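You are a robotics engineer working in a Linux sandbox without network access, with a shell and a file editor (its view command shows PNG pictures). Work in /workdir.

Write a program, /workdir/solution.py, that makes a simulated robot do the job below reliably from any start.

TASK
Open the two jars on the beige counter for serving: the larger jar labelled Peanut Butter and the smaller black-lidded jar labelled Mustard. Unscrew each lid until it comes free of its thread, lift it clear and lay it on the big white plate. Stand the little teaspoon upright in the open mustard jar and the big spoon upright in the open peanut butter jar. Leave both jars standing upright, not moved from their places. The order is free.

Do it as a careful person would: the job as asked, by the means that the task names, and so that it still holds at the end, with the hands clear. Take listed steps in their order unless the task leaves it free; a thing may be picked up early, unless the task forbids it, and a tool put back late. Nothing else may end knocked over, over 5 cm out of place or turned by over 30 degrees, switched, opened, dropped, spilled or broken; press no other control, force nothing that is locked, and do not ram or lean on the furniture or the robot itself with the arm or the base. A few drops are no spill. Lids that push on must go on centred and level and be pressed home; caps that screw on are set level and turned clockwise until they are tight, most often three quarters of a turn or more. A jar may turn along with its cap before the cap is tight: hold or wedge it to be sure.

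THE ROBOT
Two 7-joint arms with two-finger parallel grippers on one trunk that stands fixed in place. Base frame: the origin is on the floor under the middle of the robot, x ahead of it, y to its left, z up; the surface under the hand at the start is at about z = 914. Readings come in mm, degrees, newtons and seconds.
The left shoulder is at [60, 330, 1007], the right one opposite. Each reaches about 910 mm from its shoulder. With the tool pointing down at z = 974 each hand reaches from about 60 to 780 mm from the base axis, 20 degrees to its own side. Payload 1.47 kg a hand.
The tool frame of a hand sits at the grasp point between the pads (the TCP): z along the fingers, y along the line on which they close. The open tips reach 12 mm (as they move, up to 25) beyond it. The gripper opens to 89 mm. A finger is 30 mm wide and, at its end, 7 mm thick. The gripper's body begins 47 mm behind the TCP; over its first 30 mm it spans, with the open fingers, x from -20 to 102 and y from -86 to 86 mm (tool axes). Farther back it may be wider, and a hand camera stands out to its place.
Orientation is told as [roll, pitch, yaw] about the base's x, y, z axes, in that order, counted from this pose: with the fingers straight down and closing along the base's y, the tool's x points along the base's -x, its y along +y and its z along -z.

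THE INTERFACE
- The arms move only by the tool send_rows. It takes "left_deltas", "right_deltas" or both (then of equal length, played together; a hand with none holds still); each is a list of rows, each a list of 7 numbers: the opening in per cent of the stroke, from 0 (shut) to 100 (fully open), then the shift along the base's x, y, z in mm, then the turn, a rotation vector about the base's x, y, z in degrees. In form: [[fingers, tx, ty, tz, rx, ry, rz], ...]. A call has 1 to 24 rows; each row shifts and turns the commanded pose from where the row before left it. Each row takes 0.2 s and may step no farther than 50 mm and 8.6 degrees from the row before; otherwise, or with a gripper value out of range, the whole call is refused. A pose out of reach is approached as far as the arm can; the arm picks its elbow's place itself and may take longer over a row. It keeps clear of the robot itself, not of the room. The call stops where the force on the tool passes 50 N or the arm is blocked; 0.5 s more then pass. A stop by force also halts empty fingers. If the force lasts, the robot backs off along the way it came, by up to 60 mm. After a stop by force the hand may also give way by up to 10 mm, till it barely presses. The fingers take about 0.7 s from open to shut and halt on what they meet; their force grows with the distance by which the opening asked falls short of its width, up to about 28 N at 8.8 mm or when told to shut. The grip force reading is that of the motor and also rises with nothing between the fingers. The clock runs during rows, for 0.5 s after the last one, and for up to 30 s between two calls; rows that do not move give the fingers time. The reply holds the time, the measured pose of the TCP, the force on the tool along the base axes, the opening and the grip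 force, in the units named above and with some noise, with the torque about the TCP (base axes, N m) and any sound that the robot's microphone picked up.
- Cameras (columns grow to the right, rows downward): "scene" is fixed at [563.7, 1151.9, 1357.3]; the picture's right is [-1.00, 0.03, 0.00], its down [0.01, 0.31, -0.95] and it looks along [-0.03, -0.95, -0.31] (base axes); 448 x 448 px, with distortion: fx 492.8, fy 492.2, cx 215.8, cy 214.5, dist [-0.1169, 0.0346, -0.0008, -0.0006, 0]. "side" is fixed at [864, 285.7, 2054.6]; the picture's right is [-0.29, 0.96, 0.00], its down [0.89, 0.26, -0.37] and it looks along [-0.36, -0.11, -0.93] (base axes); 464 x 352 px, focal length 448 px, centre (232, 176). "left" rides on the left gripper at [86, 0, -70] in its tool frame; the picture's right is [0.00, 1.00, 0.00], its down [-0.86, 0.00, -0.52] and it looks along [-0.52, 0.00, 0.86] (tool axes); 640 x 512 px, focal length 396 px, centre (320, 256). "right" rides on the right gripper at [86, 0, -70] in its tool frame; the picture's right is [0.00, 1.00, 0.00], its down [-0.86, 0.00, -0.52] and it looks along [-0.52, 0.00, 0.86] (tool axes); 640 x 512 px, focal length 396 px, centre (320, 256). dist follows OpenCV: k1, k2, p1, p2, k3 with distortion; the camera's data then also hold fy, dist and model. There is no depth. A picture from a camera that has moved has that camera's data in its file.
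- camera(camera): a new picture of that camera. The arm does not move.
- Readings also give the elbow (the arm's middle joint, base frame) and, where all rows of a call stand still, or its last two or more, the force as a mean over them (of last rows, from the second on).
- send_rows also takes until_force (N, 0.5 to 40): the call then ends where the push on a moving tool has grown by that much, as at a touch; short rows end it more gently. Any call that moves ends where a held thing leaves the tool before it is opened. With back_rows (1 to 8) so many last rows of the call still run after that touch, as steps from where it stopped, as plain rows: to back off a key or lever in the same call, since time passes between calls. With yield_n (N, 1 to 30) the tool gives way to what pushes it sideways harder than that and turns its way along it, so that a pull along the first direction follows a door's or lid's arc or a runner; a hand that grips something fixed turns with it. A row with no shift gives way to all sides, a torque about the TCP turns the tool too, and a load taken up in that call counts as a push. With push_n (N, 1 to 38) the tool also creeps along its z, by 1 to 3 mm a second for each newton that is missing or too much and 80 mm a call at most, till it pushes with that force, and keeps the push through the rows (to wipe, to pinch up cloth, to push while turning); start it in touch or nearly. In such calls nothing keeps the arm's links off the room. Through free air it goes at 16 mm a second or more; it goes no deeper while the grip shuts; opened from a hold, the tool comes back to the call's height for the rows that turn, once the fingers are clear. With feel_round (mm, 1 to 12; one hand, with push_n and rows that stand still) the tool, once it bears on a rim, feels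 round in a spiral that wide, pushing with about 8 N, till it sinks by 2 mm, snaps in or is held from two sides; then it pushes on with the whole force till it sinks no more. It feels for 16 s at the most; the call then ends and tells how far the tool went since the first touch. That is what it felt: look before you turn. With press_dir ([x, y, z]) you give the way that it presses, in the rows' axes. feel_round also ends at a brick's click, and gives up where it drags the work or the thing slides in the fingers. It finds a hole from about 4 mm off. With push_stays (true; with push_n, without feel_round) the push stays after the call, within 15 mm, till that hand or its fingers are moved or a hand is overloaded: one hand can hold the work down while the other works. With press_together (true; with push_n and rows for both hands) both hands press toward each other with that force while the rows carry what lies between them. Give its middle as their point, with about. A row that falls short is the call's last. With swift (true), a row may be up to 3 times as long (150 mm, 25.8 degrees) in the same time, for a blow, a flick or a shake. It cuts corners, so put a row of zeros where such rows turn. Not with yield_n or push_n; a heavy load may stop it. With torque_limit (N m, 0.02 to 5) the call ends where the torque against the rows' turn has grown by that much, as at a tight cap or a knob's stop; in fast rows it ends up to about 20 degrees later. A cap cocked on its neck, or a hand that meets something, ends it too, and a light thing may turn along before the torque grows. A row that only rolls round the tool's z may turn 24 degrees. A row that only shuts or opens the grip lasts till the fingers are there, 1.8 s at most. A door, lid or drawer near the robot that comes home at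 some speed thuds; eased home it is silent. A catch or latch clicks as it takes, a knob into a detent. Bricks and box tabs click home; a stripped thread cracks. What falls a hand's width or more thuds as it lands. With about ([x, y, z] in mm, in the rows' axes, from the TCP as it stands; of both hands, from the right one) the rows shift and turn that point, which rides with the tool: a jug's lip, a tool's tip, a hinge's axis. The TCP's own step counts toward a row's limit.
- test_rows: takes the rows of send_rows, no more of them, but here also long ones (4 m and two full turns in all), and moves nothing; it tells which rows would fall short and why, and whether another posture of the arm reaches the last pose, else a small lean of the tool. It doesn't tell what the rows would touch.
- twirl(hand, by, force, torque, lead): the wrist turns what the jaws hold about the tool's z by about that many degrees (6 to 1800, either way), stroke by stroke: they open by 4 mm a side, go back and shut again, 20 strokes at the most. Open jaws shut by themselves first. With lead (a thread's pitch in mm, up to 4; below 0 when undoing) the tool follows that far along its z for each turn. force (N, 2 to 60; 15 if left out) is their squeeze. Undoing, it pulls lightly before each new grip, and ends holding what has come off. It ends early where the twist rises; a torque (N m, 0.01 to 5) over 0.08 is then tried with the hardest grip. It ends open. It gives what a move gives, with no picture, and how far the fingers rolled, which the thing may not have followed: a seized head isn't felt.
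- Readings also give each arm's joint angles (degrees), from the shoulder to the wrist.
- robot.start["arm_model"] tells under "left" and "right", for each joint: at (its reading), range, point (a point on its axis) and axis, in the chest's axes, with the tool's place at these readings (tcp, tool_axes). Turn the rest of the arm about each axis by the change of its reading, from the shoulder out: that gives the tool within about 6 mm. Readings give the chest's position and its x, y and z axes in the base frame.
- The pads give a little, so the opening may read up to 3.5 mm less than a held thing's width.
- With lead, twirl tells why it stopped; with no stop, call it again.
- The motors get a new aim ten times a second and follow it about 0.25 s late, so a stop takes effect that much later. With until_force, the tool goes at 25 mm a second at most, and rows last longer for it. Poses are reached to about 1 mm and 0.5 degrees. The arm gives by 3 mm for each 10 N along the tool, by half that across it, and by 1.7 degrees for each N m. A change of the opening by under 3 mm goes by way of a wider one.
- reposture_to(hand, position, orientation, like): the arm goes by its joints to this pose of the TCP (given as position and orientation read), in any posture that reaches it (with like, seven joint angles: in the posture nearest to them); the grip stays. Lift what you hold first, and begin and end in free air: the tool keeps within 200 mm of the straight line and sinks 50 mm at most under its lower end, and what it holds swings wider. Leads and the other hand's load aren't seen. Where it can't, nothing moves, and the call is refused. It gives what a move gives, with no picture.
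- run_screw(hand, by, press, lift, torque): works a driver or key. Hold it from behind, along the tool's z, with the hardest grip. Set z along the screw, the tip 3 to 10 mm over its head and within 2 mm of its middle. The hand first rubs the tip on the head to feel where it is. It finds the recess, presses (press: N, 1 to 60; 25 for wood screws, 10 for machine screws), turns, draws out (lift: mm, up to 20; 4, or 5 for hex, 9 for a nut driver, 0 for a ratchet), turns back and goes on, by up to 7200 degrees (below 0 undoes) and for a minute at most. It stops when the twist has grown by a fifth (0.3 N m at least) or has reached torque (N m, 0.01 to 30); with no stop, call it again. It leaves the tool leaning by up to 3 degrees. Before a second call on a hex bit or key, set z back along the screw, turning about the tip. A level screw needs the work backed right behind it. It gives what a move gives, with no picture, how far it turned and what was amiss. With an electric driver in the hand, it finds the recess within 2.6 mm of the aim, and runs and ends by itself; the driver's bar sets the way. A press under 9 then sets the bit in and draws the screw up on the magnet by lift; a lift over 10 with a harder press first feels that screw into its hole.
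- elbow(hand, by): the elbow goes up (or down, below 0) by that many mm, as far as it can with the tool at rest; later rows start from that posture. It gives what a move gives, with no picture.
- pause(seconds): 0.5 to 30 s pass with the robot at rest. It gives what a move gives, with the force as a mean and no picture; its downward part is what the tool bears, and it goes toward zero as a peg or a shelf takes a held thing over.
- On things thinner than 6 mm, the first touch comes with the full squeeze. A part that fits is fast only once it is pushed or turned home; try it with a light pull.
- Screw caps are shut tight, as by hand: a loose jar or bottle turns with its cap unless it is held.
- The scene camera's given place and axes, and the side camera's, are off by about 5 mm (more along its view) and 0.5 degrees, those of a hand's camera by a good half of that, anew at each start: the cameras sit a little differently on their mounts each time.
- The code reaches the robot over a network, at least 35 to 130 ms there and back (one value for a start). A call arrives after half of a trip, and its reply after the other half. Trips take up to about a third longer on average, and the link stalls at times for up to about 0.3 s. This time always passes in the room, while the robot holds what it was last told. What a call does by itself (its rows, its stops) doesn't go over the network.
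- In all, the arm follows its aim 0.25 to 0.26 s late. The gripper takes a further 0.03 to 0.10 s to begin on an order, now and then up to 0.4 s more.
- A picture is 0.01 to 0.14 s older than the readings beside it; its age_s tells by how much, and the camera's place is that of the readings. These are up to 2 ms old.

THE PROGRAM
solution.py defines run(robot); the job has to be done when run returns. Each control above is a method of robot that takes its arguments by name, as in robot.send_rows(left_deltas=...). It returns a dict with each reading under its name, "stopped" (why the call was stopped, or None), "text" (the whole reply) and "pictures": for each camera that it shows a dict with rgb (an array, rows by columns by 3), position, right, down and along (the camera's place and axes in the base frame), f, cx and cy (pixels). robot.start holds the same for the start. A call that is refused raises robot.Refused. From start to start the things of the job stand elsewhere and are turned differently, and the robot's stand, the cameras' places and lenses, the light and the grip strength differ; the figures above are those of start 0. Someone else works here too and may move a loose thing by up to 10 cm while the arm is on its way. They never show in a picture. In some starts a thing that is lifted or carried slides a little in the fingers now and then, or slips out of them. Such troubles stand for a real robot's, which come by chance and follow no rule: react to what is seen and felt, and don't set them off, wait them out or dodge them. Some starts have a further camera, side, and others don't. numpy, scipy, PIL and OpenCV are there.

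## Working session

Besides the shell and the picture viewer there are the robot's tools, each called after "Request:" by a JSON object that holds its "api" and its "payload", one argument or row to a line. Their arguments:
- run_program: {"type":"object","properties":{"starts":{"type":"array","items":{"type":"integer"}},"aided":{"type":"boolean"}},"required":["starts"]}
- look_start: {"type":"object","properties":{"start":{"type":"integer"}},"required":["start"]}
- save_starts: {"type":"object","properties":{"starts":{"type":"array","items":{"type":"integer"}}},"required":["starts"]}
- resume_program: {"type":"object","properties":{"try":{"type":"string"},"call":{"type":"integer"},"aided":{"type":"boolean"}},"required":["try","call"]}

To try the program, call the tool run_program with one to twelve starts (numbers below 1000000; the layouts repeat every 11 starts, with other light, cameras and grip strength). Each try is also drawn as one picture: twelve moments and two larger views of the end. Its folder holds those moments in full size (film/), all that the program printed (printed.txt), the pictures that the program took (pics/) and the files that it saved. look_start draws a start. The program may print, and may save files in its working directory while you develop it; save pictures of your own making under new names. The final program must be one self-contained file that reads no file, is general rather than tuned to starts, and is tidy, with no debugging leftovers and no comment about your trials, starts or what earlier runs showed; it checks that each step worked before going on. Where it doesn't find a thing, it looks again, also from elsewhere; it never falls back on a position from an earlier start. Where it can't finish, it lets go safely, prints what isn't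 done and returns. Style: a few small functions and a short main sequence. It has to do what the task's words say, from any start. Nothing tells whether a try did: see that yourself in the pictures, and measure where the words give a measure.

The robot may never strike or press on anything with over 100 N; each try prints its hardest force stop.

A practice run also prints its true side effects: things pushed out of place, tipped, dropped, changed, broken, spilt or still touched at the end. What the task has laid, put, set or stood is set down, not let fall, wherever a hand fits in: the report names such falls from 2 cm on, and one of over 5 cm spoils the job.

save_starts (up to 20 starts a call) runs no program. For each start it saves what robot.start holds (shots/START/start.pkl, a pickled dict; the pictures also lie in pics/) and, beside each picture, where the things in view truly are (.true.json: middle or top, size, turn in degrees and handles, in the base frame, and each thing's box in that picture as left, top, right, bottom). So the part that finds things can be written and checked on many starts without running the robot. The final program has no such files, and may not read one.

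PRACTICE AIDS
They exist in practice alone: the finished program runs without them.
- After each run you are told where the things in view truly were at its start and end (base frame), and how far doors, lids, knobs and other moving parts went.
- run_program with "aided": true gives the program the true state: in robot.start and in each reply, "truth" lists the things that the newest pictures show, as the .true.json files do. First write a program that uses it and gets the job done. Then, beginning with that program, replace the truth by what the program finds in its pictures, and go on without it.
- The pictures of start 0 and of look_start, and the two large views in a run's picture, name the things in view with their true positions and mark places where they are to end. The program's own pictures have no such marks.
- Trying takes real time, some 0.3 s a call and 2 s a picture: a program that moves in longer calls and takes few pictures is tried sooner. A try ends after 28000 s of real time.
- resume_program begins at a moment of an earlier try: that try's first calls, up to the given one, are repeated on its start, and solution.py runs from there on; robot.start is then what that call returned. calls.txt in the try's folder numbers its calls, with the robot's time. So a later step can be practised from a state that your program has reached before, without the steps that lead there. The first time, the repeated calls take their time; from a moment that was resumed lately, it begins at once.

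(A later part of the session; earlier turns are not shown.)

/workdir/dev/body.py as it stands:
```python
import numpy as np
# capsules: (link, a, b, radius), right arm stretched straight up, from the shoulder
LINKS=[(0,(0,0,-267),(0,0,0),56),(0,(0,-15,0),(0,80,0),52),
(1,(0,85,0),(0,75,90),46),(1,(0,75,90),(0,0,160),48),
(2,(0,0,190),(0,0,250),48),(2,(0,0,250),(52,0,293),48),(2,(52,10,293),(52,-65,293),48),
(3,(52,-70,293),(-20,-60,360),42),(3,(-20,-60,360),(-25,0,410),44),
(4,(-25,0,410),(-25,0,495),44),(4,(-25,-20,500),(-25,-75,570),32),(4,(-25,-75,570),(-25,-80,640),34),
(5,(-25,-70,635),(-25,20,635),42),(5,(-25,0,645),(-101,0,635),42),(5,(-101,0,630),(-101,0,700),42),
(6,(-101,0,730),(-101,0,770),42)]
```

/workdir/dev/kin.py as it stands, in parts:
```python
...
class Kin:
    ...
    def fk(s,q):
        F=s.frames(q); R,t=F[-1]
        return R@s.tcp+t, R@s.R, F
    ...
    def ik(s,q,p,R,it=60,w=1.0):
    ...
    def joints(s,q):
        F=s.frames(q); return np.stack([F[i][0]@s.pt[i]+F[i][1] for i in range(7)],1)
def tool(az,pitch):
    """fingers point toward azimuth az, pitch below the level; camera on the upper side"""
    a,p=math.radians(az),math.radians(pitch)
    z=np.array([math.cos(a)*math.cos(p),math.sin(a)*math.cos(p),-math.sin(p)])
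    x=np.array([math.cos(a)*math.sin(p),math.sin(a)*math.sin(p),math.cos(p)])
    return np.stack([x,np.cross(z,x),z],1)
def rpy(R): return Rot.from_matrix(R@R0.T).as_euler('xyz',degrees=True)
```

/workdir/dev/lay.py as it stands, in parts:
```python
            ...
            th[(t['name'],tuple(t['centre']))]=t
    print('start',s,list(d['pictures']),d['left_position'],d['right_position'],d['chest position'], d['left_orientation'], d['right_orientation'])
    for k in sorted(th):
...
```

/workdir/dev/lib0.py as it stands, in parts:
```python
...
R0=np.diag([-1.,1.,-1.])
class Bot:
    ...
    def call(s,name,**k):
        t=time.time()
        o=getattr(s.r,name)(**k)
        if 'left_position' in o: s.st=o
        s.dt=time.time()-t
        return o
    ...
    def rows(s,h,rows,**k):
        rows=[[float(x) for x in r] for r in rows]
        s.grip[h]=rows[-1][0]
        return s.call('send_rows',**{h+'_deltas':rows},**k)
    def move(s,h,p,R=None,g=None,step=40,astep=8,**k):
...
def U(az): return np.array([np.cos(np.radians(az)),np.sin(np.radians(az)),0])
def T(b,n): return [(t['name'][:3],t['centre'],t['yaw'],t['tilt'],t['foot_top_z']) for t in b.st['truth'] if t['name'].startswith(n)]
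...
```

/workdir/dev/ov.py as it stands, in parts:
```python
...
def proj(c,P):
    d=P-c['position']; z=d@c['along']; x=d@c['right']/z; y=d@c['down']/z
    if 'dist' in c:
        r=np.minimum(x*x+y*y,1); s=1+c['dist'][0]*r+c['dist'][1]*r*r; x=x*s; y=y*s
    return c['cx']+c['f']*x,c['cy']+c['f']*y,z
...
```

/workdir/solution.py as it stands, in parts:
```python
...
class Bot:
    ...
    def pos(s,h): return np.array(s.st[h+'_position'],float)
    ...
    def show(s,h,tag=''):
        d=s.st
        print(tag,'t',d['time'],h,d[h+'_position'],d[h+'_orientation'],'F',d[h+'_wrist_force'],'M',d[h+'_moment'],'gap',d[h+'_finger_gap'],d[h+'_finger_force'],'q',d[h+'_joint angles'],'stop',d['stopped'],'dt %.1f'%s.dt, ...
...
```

View /workdir/dev/a.png

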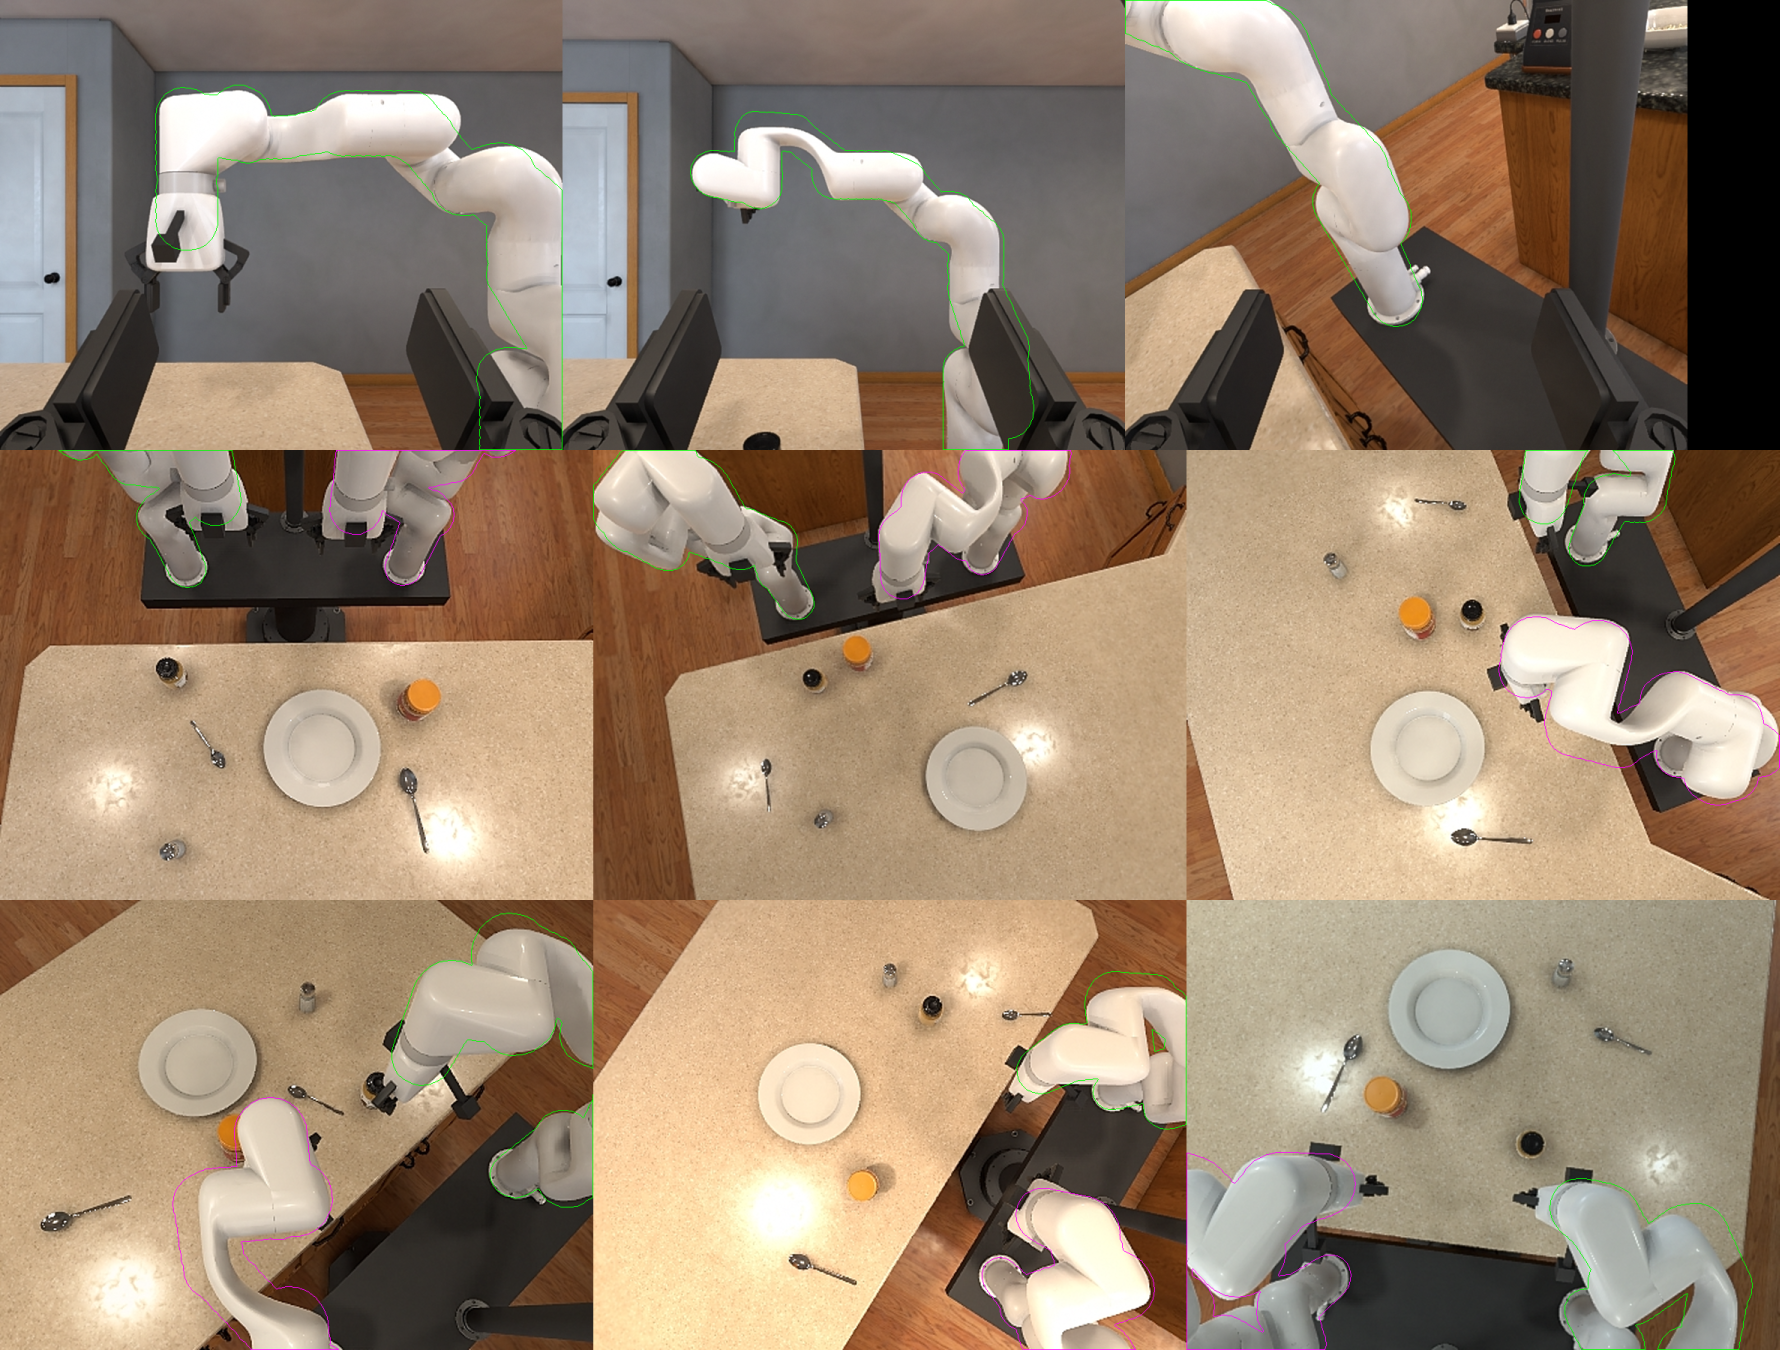

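```bash
cd /workdir; cat dev/kin.py dev/lib0.py > solution.py; cat >> solution.py <<'E'
def goq(b,K,h,q):
    p,R,_=K[h].fk(np.array(q,float))
    try:
        b.call('reposture_to',hand=h,position=p[0].tolist(),orientation=rpy(R[0]).tolist(),like=[float(x) for x in q])
    except Exception as e: print('refused',q,e)
def run(robot):
    import pickle
    b=Bot(robot)
    K={h:Kin(robot.start,h) for h in('left','right')}
    L,R='left','right'; log=[]
    def snap(c):
        o=robot.camera(camera=c); log.append((c,o['pictures'][c],dict(b.st)))
    goq(b,K,R,[0,0,0,90,0,90,-170])
    def look(p,az,pitch,L=L):
        k=K[L]; rng=np.random.default_rng(0); q0=np.array(b.st[L+'_joint angles'])
        q,e=k.ik(np.vstack([q0,rng.uniform(k.rng[:,0],k.rng[:,1],(200,7))]),np.array(p,float),tool(az,pitch)); q=q[e<1]
        c=0.5*np.abs(q-q0).sum(1)-k.joints(q)[:,3,2]-k.joints(q)[:,4,2]; q=q[np.argmin(c)]
        for f in(.34,.67,1): goq(b,K,L,q0+(q-q0)*f)
        snap(L)
    look([530,-110,1190],-90,-31)
    goq(b,K,R,[0,0,0,90,0,90,-90]); snap(L)
    goq(b,K,R,[0,0,0,90,0,90,0]); snap(L)
    goq(b,K,R,[0,0,0,90,0,90,90]); snap(L)
    b.rows(R,[[0]+[0]*6]); snap(L)
    goq(b,K,R,[0,0,0,90,0,90,180-6]); snap(L)
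    look([450,350,1200],180,90)
    look(np.array([629,481,1100])-150*U(-23),-23,8)
    b.move(L,np.array([629,481,975])-150*U(-23),tool(-23,0),step=25); snap(L)
    b.move(L,np.array([629,481,1150])-150*U(-23),step=25)
    look(np.array([629,481,1050])-50*U(-23+180),-23+180,60)
    look([450,350,1200],180,90)
    b.rows(R,[[100]+[0]*6])
    look(np.array([487,-46,1150])-150*U(111),111,8,R)
    b.move(R,np.array([490,-46,1050])-50*U(111),tool(111,0),step=25); snap(R)
    b.move(R,np.array([487,-46,1150])-150*U(111),step=25)
    look(np.array([487,-46,1050])-50*U(111),111,60,R)
    pickle.dump(log,open('views.pkl','wb'))
E
```

```text
(no output)
```

Request:
{"api": "run_program", "payload": {
  "starts": [0],
  "aided": true
}}

```text
start 0: the program crashed; ended at 31 s after 26 calls; force stops 0; side effects: none; picture: runs/008_start0/film.png
truly, at the start (base frame, mm): peanut butter jar middle [521.0, 149.0, 969.0], turned -130.0 degrees; dinner plate middle [736.0, 91.0, 926.0], turned 0.0 degrees; mustard jar middle [407.0, -148.0, 957.0], turned 129.0 degrees; teaspoon middle [487.0, -46.0, 921.0], turned 21.0 degrees; spoon middle [629.0, 481.0, 923.0], turned 67.0 degrees; lid middle [407.0, -148.0, 997.0], turned 129.0 degrees; lid middle [521.0, 149.0, 1017.0], turned -130.0 degrees
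truly, at the end (base frame, mm): peanut butter jar middle [521.0, 149.0, 969.0], turned -130.0 degrees; dinner plate middle [736.0, 91.0, 926.0], turned 0.0 degrees; mustard jar middle [407.0, -148.0, 957.0], turned 129.0 degrees; teaspoon middle [487.0, -46.0, 921.0], turned 21.0 degrees; spoon middle [629.0, 481.0, 923.0], turned 67.0 degrees; lid middle [407.0, -148.0, 997.0], turned 129.0 degrees; salt shaker middle [682.0, -200.0, 958.0], turned -90.0 degrees; lid middle [521.0, 149.0, 1017.0], turned -130.0 degrees
truly, parts that move: towel drawer slides from 0 (shut) to 380 (open) mm: 0 at the start, 0 to 0 on the way, 0 at the end; utensil drawer slides from 0 (shut) to 380 (open) mm: 0 at the start, 0 to 0 on the way, 0 at the end
refused [  49.20355179   21.45324886  -26.71478138  110.3320199   136.08248741
   97.86789391 -131.18034694] it found no way there; nothing moved
Traceback (most recent call last):
  File "solution.py", line 124, in run
    look(np.array([629,481,1050])-50*U(-23+180),-23+180,60)
    ~~~~^^^^^^^^^^^^^^^^^^^^^^^^^^^^^^^^^^^^^^^^^^^^^^^^^^^
  File "solution.py", line 111, in look
    c=0.5*np.abs(q-q0).sum(1)-k.joints(q)[:,3,2]-k.joints(q)[:,4,2]; q=q[np.argmin(c)]
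                                                                         ~~~~~~~~~^^^
ValueError: attempt to get argmin of an empty sequence
```

```bash
cd /workdir; cat > dev/ov3.py <<'E'
import sys; sys.path.insert(0,'dev')
from ov import *
log=pickle.load(open(sorted(glob.glob('runs/*/views.pkl'))[-1],'rb'))
ims=[]
for i in (0,1,2,5):
    c,p,st=log[i]; P=np.array(st['right_position']); R=Rot.from_euler('xyz',st['right_orientation'],degrees=True).as_matrix()@R0
    # rectify onto the plane through the tool axis that faces the camera
    d=R.T@(p['position']-P); ax=0 if abs(d[1])>abs(d[0]) else 1
    a,z=np.meshgrid(np.arange(-130,130,.5),np.arange(-220,40,.5)); X=P+a[...,None]*R[:,ax]+z[...,None]*R[:,2]
    u,v,_=proj(p,X); im=cv2.remap(p['rgb'][...,::-1],u.astype('f4'),v.astype('f4'),cv2.INTER_CUBIC)
    for g in range(-120,130,20): cv2.line(im,((g+130)*2,0),((g+130)*2,520),(0,160,0),1); cv2.putText(im,str(g),((g+130)*2-12,515),0,.35,(0,255,255))
    for g in range(-200,40,20): cv2.line(im,(0,(g+220)*2),(520,(g+220)*2),(0,160,0),1); cv2.putText(im,str(g),(0,(g+220)*2),0,.35,(0,255,255))
    cv2.putText(im,'xy'[ax]+str(d.round()),(150,15),0,.5,(0,0,255)); ims.append(im)
cv2.imwrite('dev/a.png',np.vstack([np.hstack(ims[:2]),np.hstack(ims[2:])]))
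print(len(log))
cv2.imwrite('dev/b.png',np.vstack([np.hstack([log[i][1]['rgb'][...,::-1] for i in r]) for r in((8,9),(12,13))]))
E
python3 dev/ov3.py
```

```text
Traceback (most recent call last):
  File "/workdir/dev/ov3.py", line 3, in <module>
    log=pickle.load(open(sorted(glob.glob('runs/*/views.pkl'))[-1],'rb'))
                         ~~~~~~~~~~~~~~~~~~~~~~~~~~~~~~~~~~~~~^^^^
IndexError: list index out of range
```

View /workdir/dev/a.png

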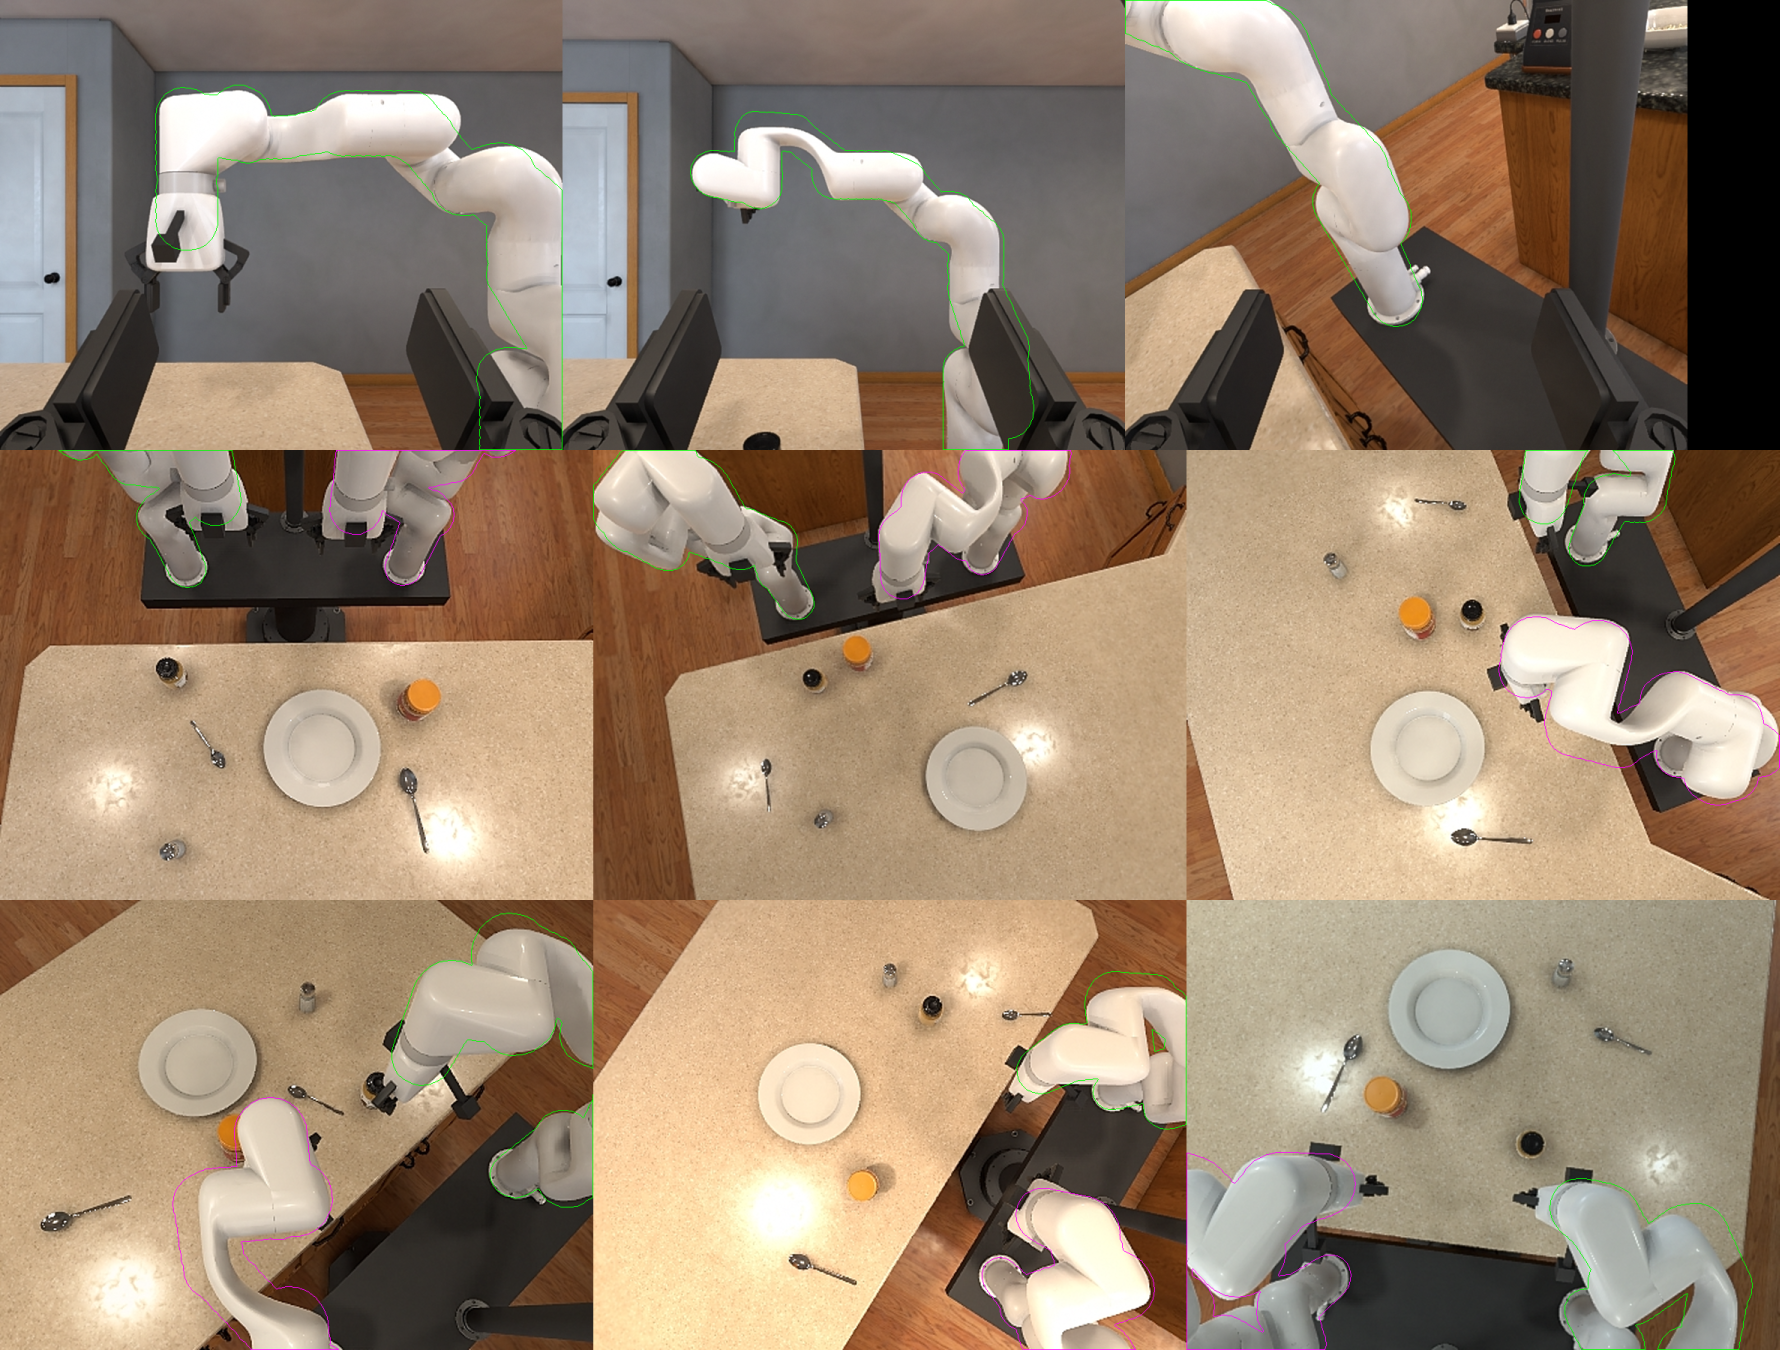

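View /workdir/dev/b.png

```text
The path /workdir/dev/b.png does not exist. Please provide a valid path.
```

```bash
cd /workdir; cat runs/008_start0/calls.txt | tr '\n' ';'; python3 - <<'E'
s=open('solution.py').read()
s=s.replace("look(np.array([629,481,1050])-50*U(-23+180),-23+180,60)","look(np.array([629,481,1030])-50*U(-23),-23,60)")
s=s.replace("dict(b.st)))","dict(b.st))); pickle.dump(log,open('views.pkl','wb'))")
s=s.replace("print('refused',q,e)","print('refused',np.round(q),e,'from',b.st[h+'_joint angles'],b.pos(h),p, b.st['right_position'])")
open('solution.py','w').write(s)
E
```

```text
1 1.6 s reposture_to;2 3.5 s reposture_to;3 5.2 s reposture_to;4 5.3 s camera;5 7.7 s reposture_to;6 7.8 s camera;7 10.3 s reposture_to;8 10.4 s camera;9 12.9 s reposture_to;10 13.0 s camera;11 14.4 s send_rows;12 14.5 s camera;13 16.9 s reposture_to;14 17.0 s camera;15 18.7 s reposture_to;16 20.8 s reposture_to;17 22.2 s reposture_to;18 22.3 s camera;19 24.0 s reposture_to;20 25.4 s reposture_to;21 26.9 s reposture_to;22 27.0 s camera;23 28.6 s send_rows;24 28.7 s camera;25 31.4 s send_rows;
```

Request:
{"api": "run_program", "payload": {
  "starts": [0],
  "aided": true
}}

```text
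start 0: the program ran to its end; ended at 61 s after 46 calls; force stops 0; side effects: none; picture: runs/009_start0/film.png
truly, at the start (base frame, mm): peanut butter jar middle [521.0, 149.0, 969.0], turned -130.0 degrees; dinner plate middle [736.0, 91.0, 926.0], turned 0.0 degrees; mustard jar middle [407.0, -148.0, 957.0], turned 129.0 degrees; teaspoon middle [487.0, -46.0, 921.0], turned 21.0 degrees; spoon middle [629.0, 481.0, 923.0], turned 67.0 degrees; lid middle [407.0, -148.0, 997.0], turned 129.0 degrees; lid middle [521.0, 149.0, 1017.0], turned -130.0 degrees
truly, at the end (base frame, mm): peanut butter jar middle [521.0, 149.0, 969.0], turned -130.0 degrees; dinner plate middle [736.0, 91.0, 926.0], turned 0.0 degrees; mustard jar middle [407.0, -148.0, 957.0], turned 129.0 degrees; teaspoon middle [487.0, -46.0, 921.0], turned 21.0 degrees; spoon middle [629.0, 481.0, 923.0], turned 67.0 degrees; lid middle [407.0, -148.0, 997.0], turned 129.0 degrees; salt shaker middle [682.0, -200.0, 958.0], turned -90.0 degrees; lid middle [521.0, 149.0, 1017.0], turned -130.0 degrees
truly, parts that move: towel drawer slides from 0 (shut) to 380 (open) mm: 0 at the start, 0 to 0 on the way, 0 at the end; utensil drawer slides from 0 (shut) to 380 (open) mm: 0 at the start, 0 to 0 on the way, 0 at the end
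refused [  49.   21.  -27.  110.  136.   98. -131.] it found no way there; nothing moved from [48.3, 6.7, -18.4, 100.0, 89.3, 106.2, -133.3] [ 305.  -121.  1256.6] [[ 530. -110. 1190.]] [530.7, -329.0, 1130.6]
```

```bash
cd /workdir; python3 dev/ov3.py
```

```text
14
```

View /workdir/dev/a.png

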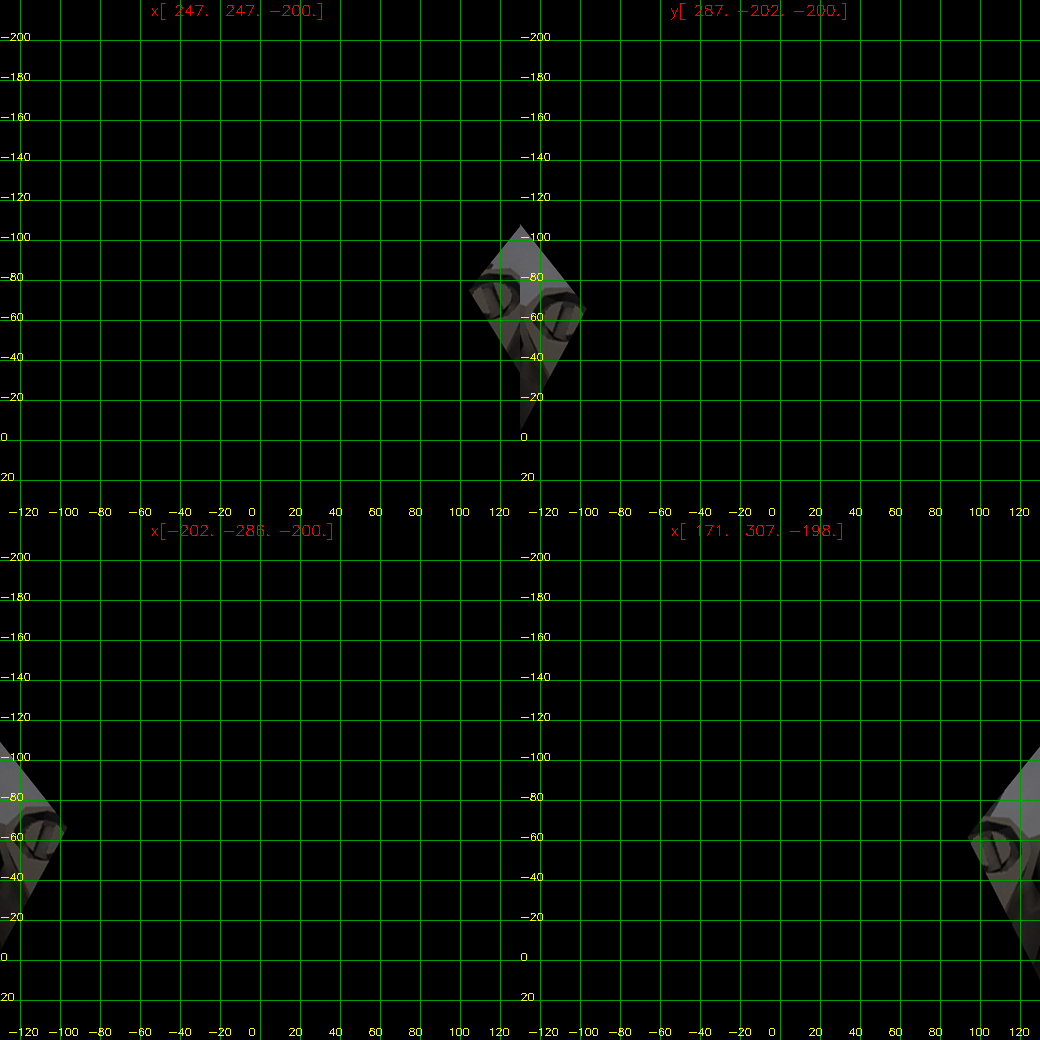

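View /workdir/dev/b.png

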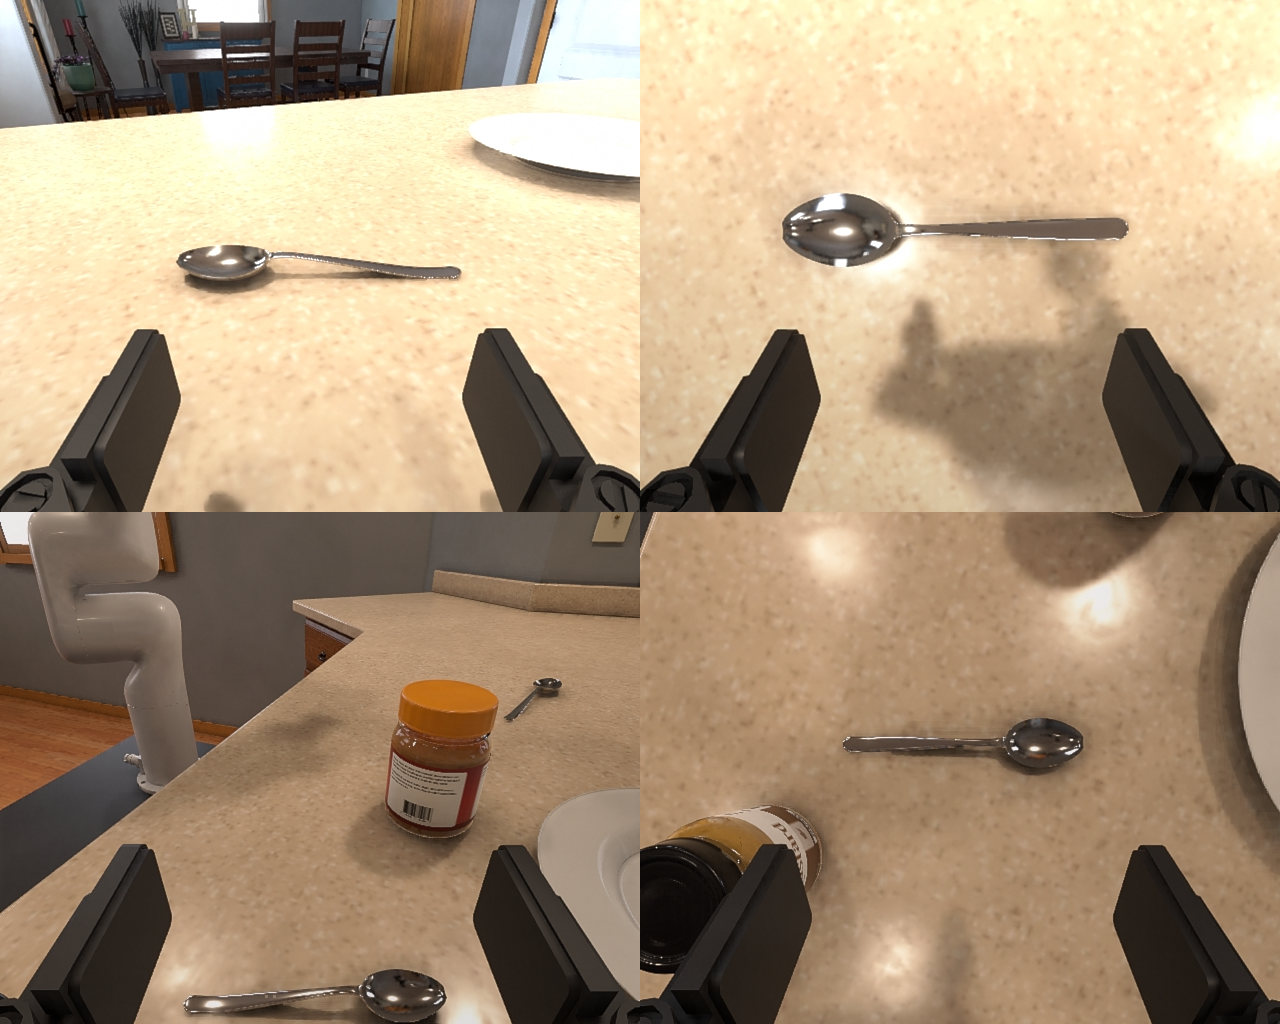

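```bash
cd /workdir; cp runs/009_start0/views.pkl dev/spoonviews.pkl; python3 - <<'E'
s=open('solution.py').read()
s=s.replace("look([530,-110,1190],-90,-31)","look([530,-80,1200],-90,-15)")
i=s.index("    look([450,350,1200],180,90)"); 
s=s[:i]+"""    goq(b,K,R,[-60,0,0,90,0,90,0])
    # how low will it go?
    look([450,350,1200],180,90)
    look([600,300,1100],-90,0)
    for z in (1040,1000,985,975,968,962,957):
        q,e=K[L].ik(b.st['left_joint angles'],np.array([600,300,z]),tool(-90,0)); goq(b,K,L,q[0]); b.show(L,str(z))
    look([600,300,1100],-90,0)
    look([600,300,1100],180,90)
    for z in (1000,960,945,935,930):
        q,e=K[L].ik(b.st['left_joint angles'],np.array([600,300,z]),tool(180,90)); goq(b,K,L,q[0]); b.show(L,str(z))
"""
open('solution.py','w').write(s)
E
```

```text
(no output)
```

Request:
{"api": "run_program", "payload": {
  "starts": [0],
  "aided": true
}}

```text
start 0: the program ran to its end; ended at 53 s after 44 calls; force stops 0; side effects: none; picture: runs/010_start0/film.png
truly, at the start (base frame, mm): peanut butter jar middle [521.0, 149.0, 969.0], turned -130.0 degrees; dinner plate middle [736.0, 91.0, 926.0], turned 0.0 degrees; mustard jar middle [407.0, -148.0, 957.0], turned 129.0 degrees; teaspoon middle [487.0, -46.0, 921.0], turned 21.0 degrees; spoon middle [629.0, 481.0, 923.0], turned 67.0 degrees; lid middle [407.0, -148.0, 997.0], turned 129.0 degrees; lid middle [521.0, 149.0, 1017.0], turned -130.0 degrees
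truly, at the end (base frame, mm): peanut butter jar middle [521.0, 149.0, 969.0], turned -130.0 degrees; dinner plate middle [736.0, 91.0, 926.0], turned 0.0 degrees; mustard jar middle [407.0, -148.0, 957.0], turned 129.0 degrees; teaspoon middle [487.0, -46.0, 921.0], turned 21.0 degrees; spoon middle [629.0, 482.0, 923.0], turned 68.0 degrees; lid middle [521.0, 149.0, 1017.0], turned -130.0 degrees
truly, parts that move: towel drawer slides from 0 (shut) to 380 (open) mm: 0 at the start, 0 to 0 on the way, 0 at the end; utensil drawer slides from 0 (shut) to 380 (open) mm: 0 at the start, 0 to 0 on the way, 0 at the end
rd angle to zero since it is not possible to uniquely determine all angles.
  for f in(.34,.67,1): goq(b,K,L,q0+(q-q0)*f)
solution.py:125: UserWarning: Gimbal lock detected. Setting third angle to zero since it is not possible to uniquely determine all angles.
  q,e=K[L].ik(b.st['left_joint angles'],np.array([600,300,z]),tool(-90,0)); goq(b,K,L,q[0]); b.show(L,str(z))
1040 t 35.1 left [599.9, 300.4, 1040.3] [164.5, 89.8, -105.5] F [0.3, 0.2, 0.8] M [-0.02, 0.0, 0.01] gap 89.0 0.1 q [-0.7, 37.2, -32.0, 92.2, 88.3, 122.8, -129.9] stop None dt 1.1
1000 t 36.0 left [599.4, 299.8, 1000.1] [157.3, 89.7, -112.8] F [0.7, 0.4, -0.1] M [0.0, 0.03, -0.02] gap 89.0 0.1 q [-2.8, 40.4, -29.0, 92.5, 86.5, 121.2, -134.2] stop None dt 0.9
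985 t 36.9 left [599.7, 299.4, 985.2] [149.4, 89.8, -120.7] F [-0.1, 0.1, -1.1] M [0.01, 0.03, 0.02] gap 89.0 0.0 q [-4.5, 41.4, -26.5, 92.4, 85.2, 119.9, -135.6] stop None dt 1.1
975 t 37.8 left [599.6, 299.8, 975.6] [145.0, 89.8, -125.1] F [0.1, 0.0, -0.1] M [0.02, 0.01, 0.03] gap 89.0 0.0 q [-4.8, 42.4, -26.2, 92.2, 85.1, 119.7, -136.5] stop None dt 1.3
968 t 38.6 left [600.0, 299.1, 970.7] [-5.0, 89.4, 85.1] F [-0.7, -0.9, 6.6] M [0.55, 0.06, 0.08] gap 89.0 0.1 q [-4.5, 42.5, -26.3, 92.4, 84.7, 118.9, -137.1] stop None dt 1.2
962 t 39.5 left [600.7, 298.5, 968.5] [-6.3, 88.4, 83.9] F [-1.8, -3.0, 13.3] M [1.19, 0.14, 0.21] gap 89.0 0.0 q [-5.5, 41.7, -24.6, 92.6, 83.3, 117.1, -137.2] stop None dt 1.2
957 t 40.3 left [600.4, 297.7, 966.3] [-9.6, 87.4, 80.5] F [-2.0, -3.0, 19.6] M [1.79, 0.12, 0.22] gap 89.0 0.0 q [-5.1, 41.5, -24.9, 92.7, 82.8, 116.4, -137.6] stop None dt 1.3
1000 t 49.2 left [599.9, 300.0, 999.4] [-0.2, 0.1, 0.1] F [0.3, 0.7, -0.6] M [-0.02, 0.0, -0.01] gap 89.0 0.0 q [-6.2, 12.9, 10.5, 95.7, -2.2, 71.7, -175.2] stop None dt 1.6
960 t 50.2 left [600.3, 299.9, 959.5] [-0.2, 0.1, 0.1] F [0.0, -0.2, -0.8] M [0.01, 0.02, -0.05] gap 89.0 0.2 q [-6.2, 14.2, 10.4, 100.5, -2.6, 65.6, -174.9] stop None dt 1.2
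945 t 51.0 left [599.8, 299.8, 945.5] [-0.2, 0.0, 0.1] F [-0.4, -1.2, 1.3] M [0.0, 0.01, 0.0] gap 89.0 0.1 q [-6.3, 14.7, 10.4, 102.3, -2.7, 63.2, -174.8] stop None dt 1.1
935 t 51.9 left [600.1, 299.8, 934.9] [-0.2, 0.0, 0.1] F [0.3, -0.1, -0.7] M [-0.03, -0.01, -0.03] gap 89.0 0.1 q [-6.3, 15.3, 10.4, 103.3, -2.9, 61.7, -174.7] stop None dt 0.9
930 t 52.8 left [600.3, 299.9, 930.1] [-0.2, 0.0, 0.1] F [-0.7, -0.1, -0.2] M [-0.01, -0.02, -0.02] gap 89.0 0.1 q [-6.3, 15.6, 10.4, 103.7, -3.0, 61.0, -174.7] stop None dt 0.9
```

```bash
cd /workdir; sed -i '/^cv2.imwrite(.dev\/b.png/d' dev/ov3.py; python3 dev/ov3.py; cut -c1-260 runs/010*/printed.txt
cat > dev/ov4.py <<'E'
import sys; sys.path.insert(0,'dev')
from ov import *
log=pickle.load(open('dev/spoonviews.pkl','rb'))
ims=[]
for i,c,yaw,top in((8,(629,481),67,0),(9,(629,481),67,1),(12,(487,-46),21,0),(13,(487,-46),21,1)):
    p=log[i][1]; u=np.array([np.cos(np.radians(yaw)),np.sin(np.radians(yaw)),0]); w=np.array([0,0,1.]) if not top else np.cross([0,0,1],u)
    a,z=np.meshgrid(np.arange(-105,105,1/6),np.arange(25,-25,-1/6)); X=np.array([*c,914+8*top])+a[...,None]*u+z[...,None]*w
    uu,v,_=proj(p,X); im=cv2.remap(p['rgb'][...,::-1],uu.astype('f4'),v.astype('f4'),cv2.INTER_CUBIC)
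    for g in range(-100,105,10): cv2.line(im,((g+105)*6,0),((g+105)*6,300),(0,160,0),1); cv2.putText(im,str(g),((g+105)*6-12,295),0,.4,(255,0,0))
    for g in range(-20,25,10): cv2.line(im,(0,(25-g)*6),(1260,(25-g)*6),(0,160,0),1); cv2.putText(im,str(g),(0,(25-g)*6),0,.4,(255,0,0))
    ims.append(im)
cv2.imwrite('dev/b.png',np.vstack(ims))
E
python3 dev/ov4.py
```

```text
10
solution.py:112: UserWarning: Gimbal lock detected. Setting third angle to zero since it is not possible to uniquely determine all angles.
  for f in(.34,.67,1): goq(b,K,L,q0+(q-q0)*f)
solution.py:125: UserWarning: Gimbal lock detected. Setting third angle to zero since it is not possible to uniquely determine all angles.
  q,e=K[L].ik(b.st['left_joint angles'],np.array([600,300,z]),tool(-90,0)); goq(b,K,L,q[0]); b.show(L,str(z))
1040 t 35.1 left [599.9, 300.4, 1040.3] [164.5, 89.8, -105.5] F [0.3, 0.2, 0.8] M [-0.02, 0.0, 0.01] gap 89.0 0.1 q [-0.7, 37.2, -32.0, 92.2, 88.3, 122.8, -129.9] stop None dt 1.1
1000 t 36.0 left [599.4, 299.8, 1000.1] [157.3, 89.7, -112.8] F [0.7, 0.4, -0.1] M [0.0, 0.03, -0.02] gap 89.0 0.1 q [-2.8, 40.4, -29.0, 92.5, 86.5, 121.2, -134.2] stop None dt 0.9
985 t 36.9 left [599.7, 299.4, 985.2] [149.4, 89.8, -120.7] F [-0.1, 0.1, -1.1] M [0.01, 0.03, 0.02] gap 89.0 0.0 q [-4.5, 41.4, -26.5, 92.4, 85.2, 119.9, -135.6] stop None dt 1.1
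975 t 37.8 left [599.6, 299.8, 975.6] [145.0, 89.8, -125.1] F [0.1, 0.0, -0.1] M [0.02, 0.01, 0.03] gap 89.0 0.0 q [-4.8, 42.4, -26.2, 92.2, 85.1, 119.7, -136.5] stop None dt 1.3
968 t 38.6 left [600.0, 299.1, 970.7] [-5.0, 89.4, 85.1] F [-0.7, -0.9, 6.6] M [0.55, 0.06, 0.08] gap 89.0 0.1 q [-4.5, 42.5, -26.3, 92.4, 84.7, 118.9, -137.1] stop None dt 1.2
962 t 39.5 left [600.7, 298.5, 968.5] [-6.3, 88.4, 83.9] F [-1.8, -3.0, 13.3] M [1.19, 0.14, 0.21] gap 89.0 0.0 q [-5.5, 41.7, -24.6, 92.6, 83.3, 117.1, -137.2] stop None dt 1.2
957 t 40.3 left [600.4, 297.7, 966.3] [-9.6, 87.4, 80.5] F [-2.0, -3.0, 19.6] M [1.79, 0.12, 0.22] gap 89.0 0.0 q [-5.1, 41.5, -24.9, 92.7, 82.8, 116.4, -137.6] stop None dt 1.3
1000 t 49.2 left [599.9, 300.0, 999.4] [-0.2, 0.1, 0.1] F [0.3, 0.7, -0.6] M [-0.02, 0.0, -0.01] gap 89.0 0.0 q [-6.2, 12.9, 10.5, 95.7, -2.2, 71.7, -175.2] stop None dt 1.6
960 t 50.2 left [600.3, 299.9, 959.5] [-0.2, 0.1, 0.1] F [0.0, -0.2, -0.8] M [0.01, 0.02, -0.05] gap 89.0 0.2 q [-6.2, 14.2, 10.4, 100.5, -2.6, 65.6, -174.9] stop None dt 1.2
945 t 51.0 left [599.8, 299.8, 945.5] [-0.2, 0.0, 0.1] F [-0.4, -1.2, 1.3] M [0.0, 0.01, 0.0] gap 89.0 0.1 q [-6.3, 14.7, 10.4, 102.3, -2.7, 63.2, -174.8] stop None dt 1.1
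935 t 51.9 left [600.1, 299.8, 934.9] [-0.2, 0.0, 0.1] F [0.3, -0.1, -0.7] M [-0.03, -0.01, -0.03] gap 89.0 0.1 q [-6.3, 15.3, 10.4, 103.3, -2.9, 61.7, -174.7] stop None dt 0.9
930 t 52.8 left [600.3, 299.9, 930.1] [-0.2, 0.0, 0.1] F [-0.7, -0.1, -0.2] M [-0.01, -0.02, -0.02] gap 89.0 0.1 q [-6.3, 15.6, 10.4, 103.7, -3.0, 61.0, -174.7] stop None dt 0.9
```

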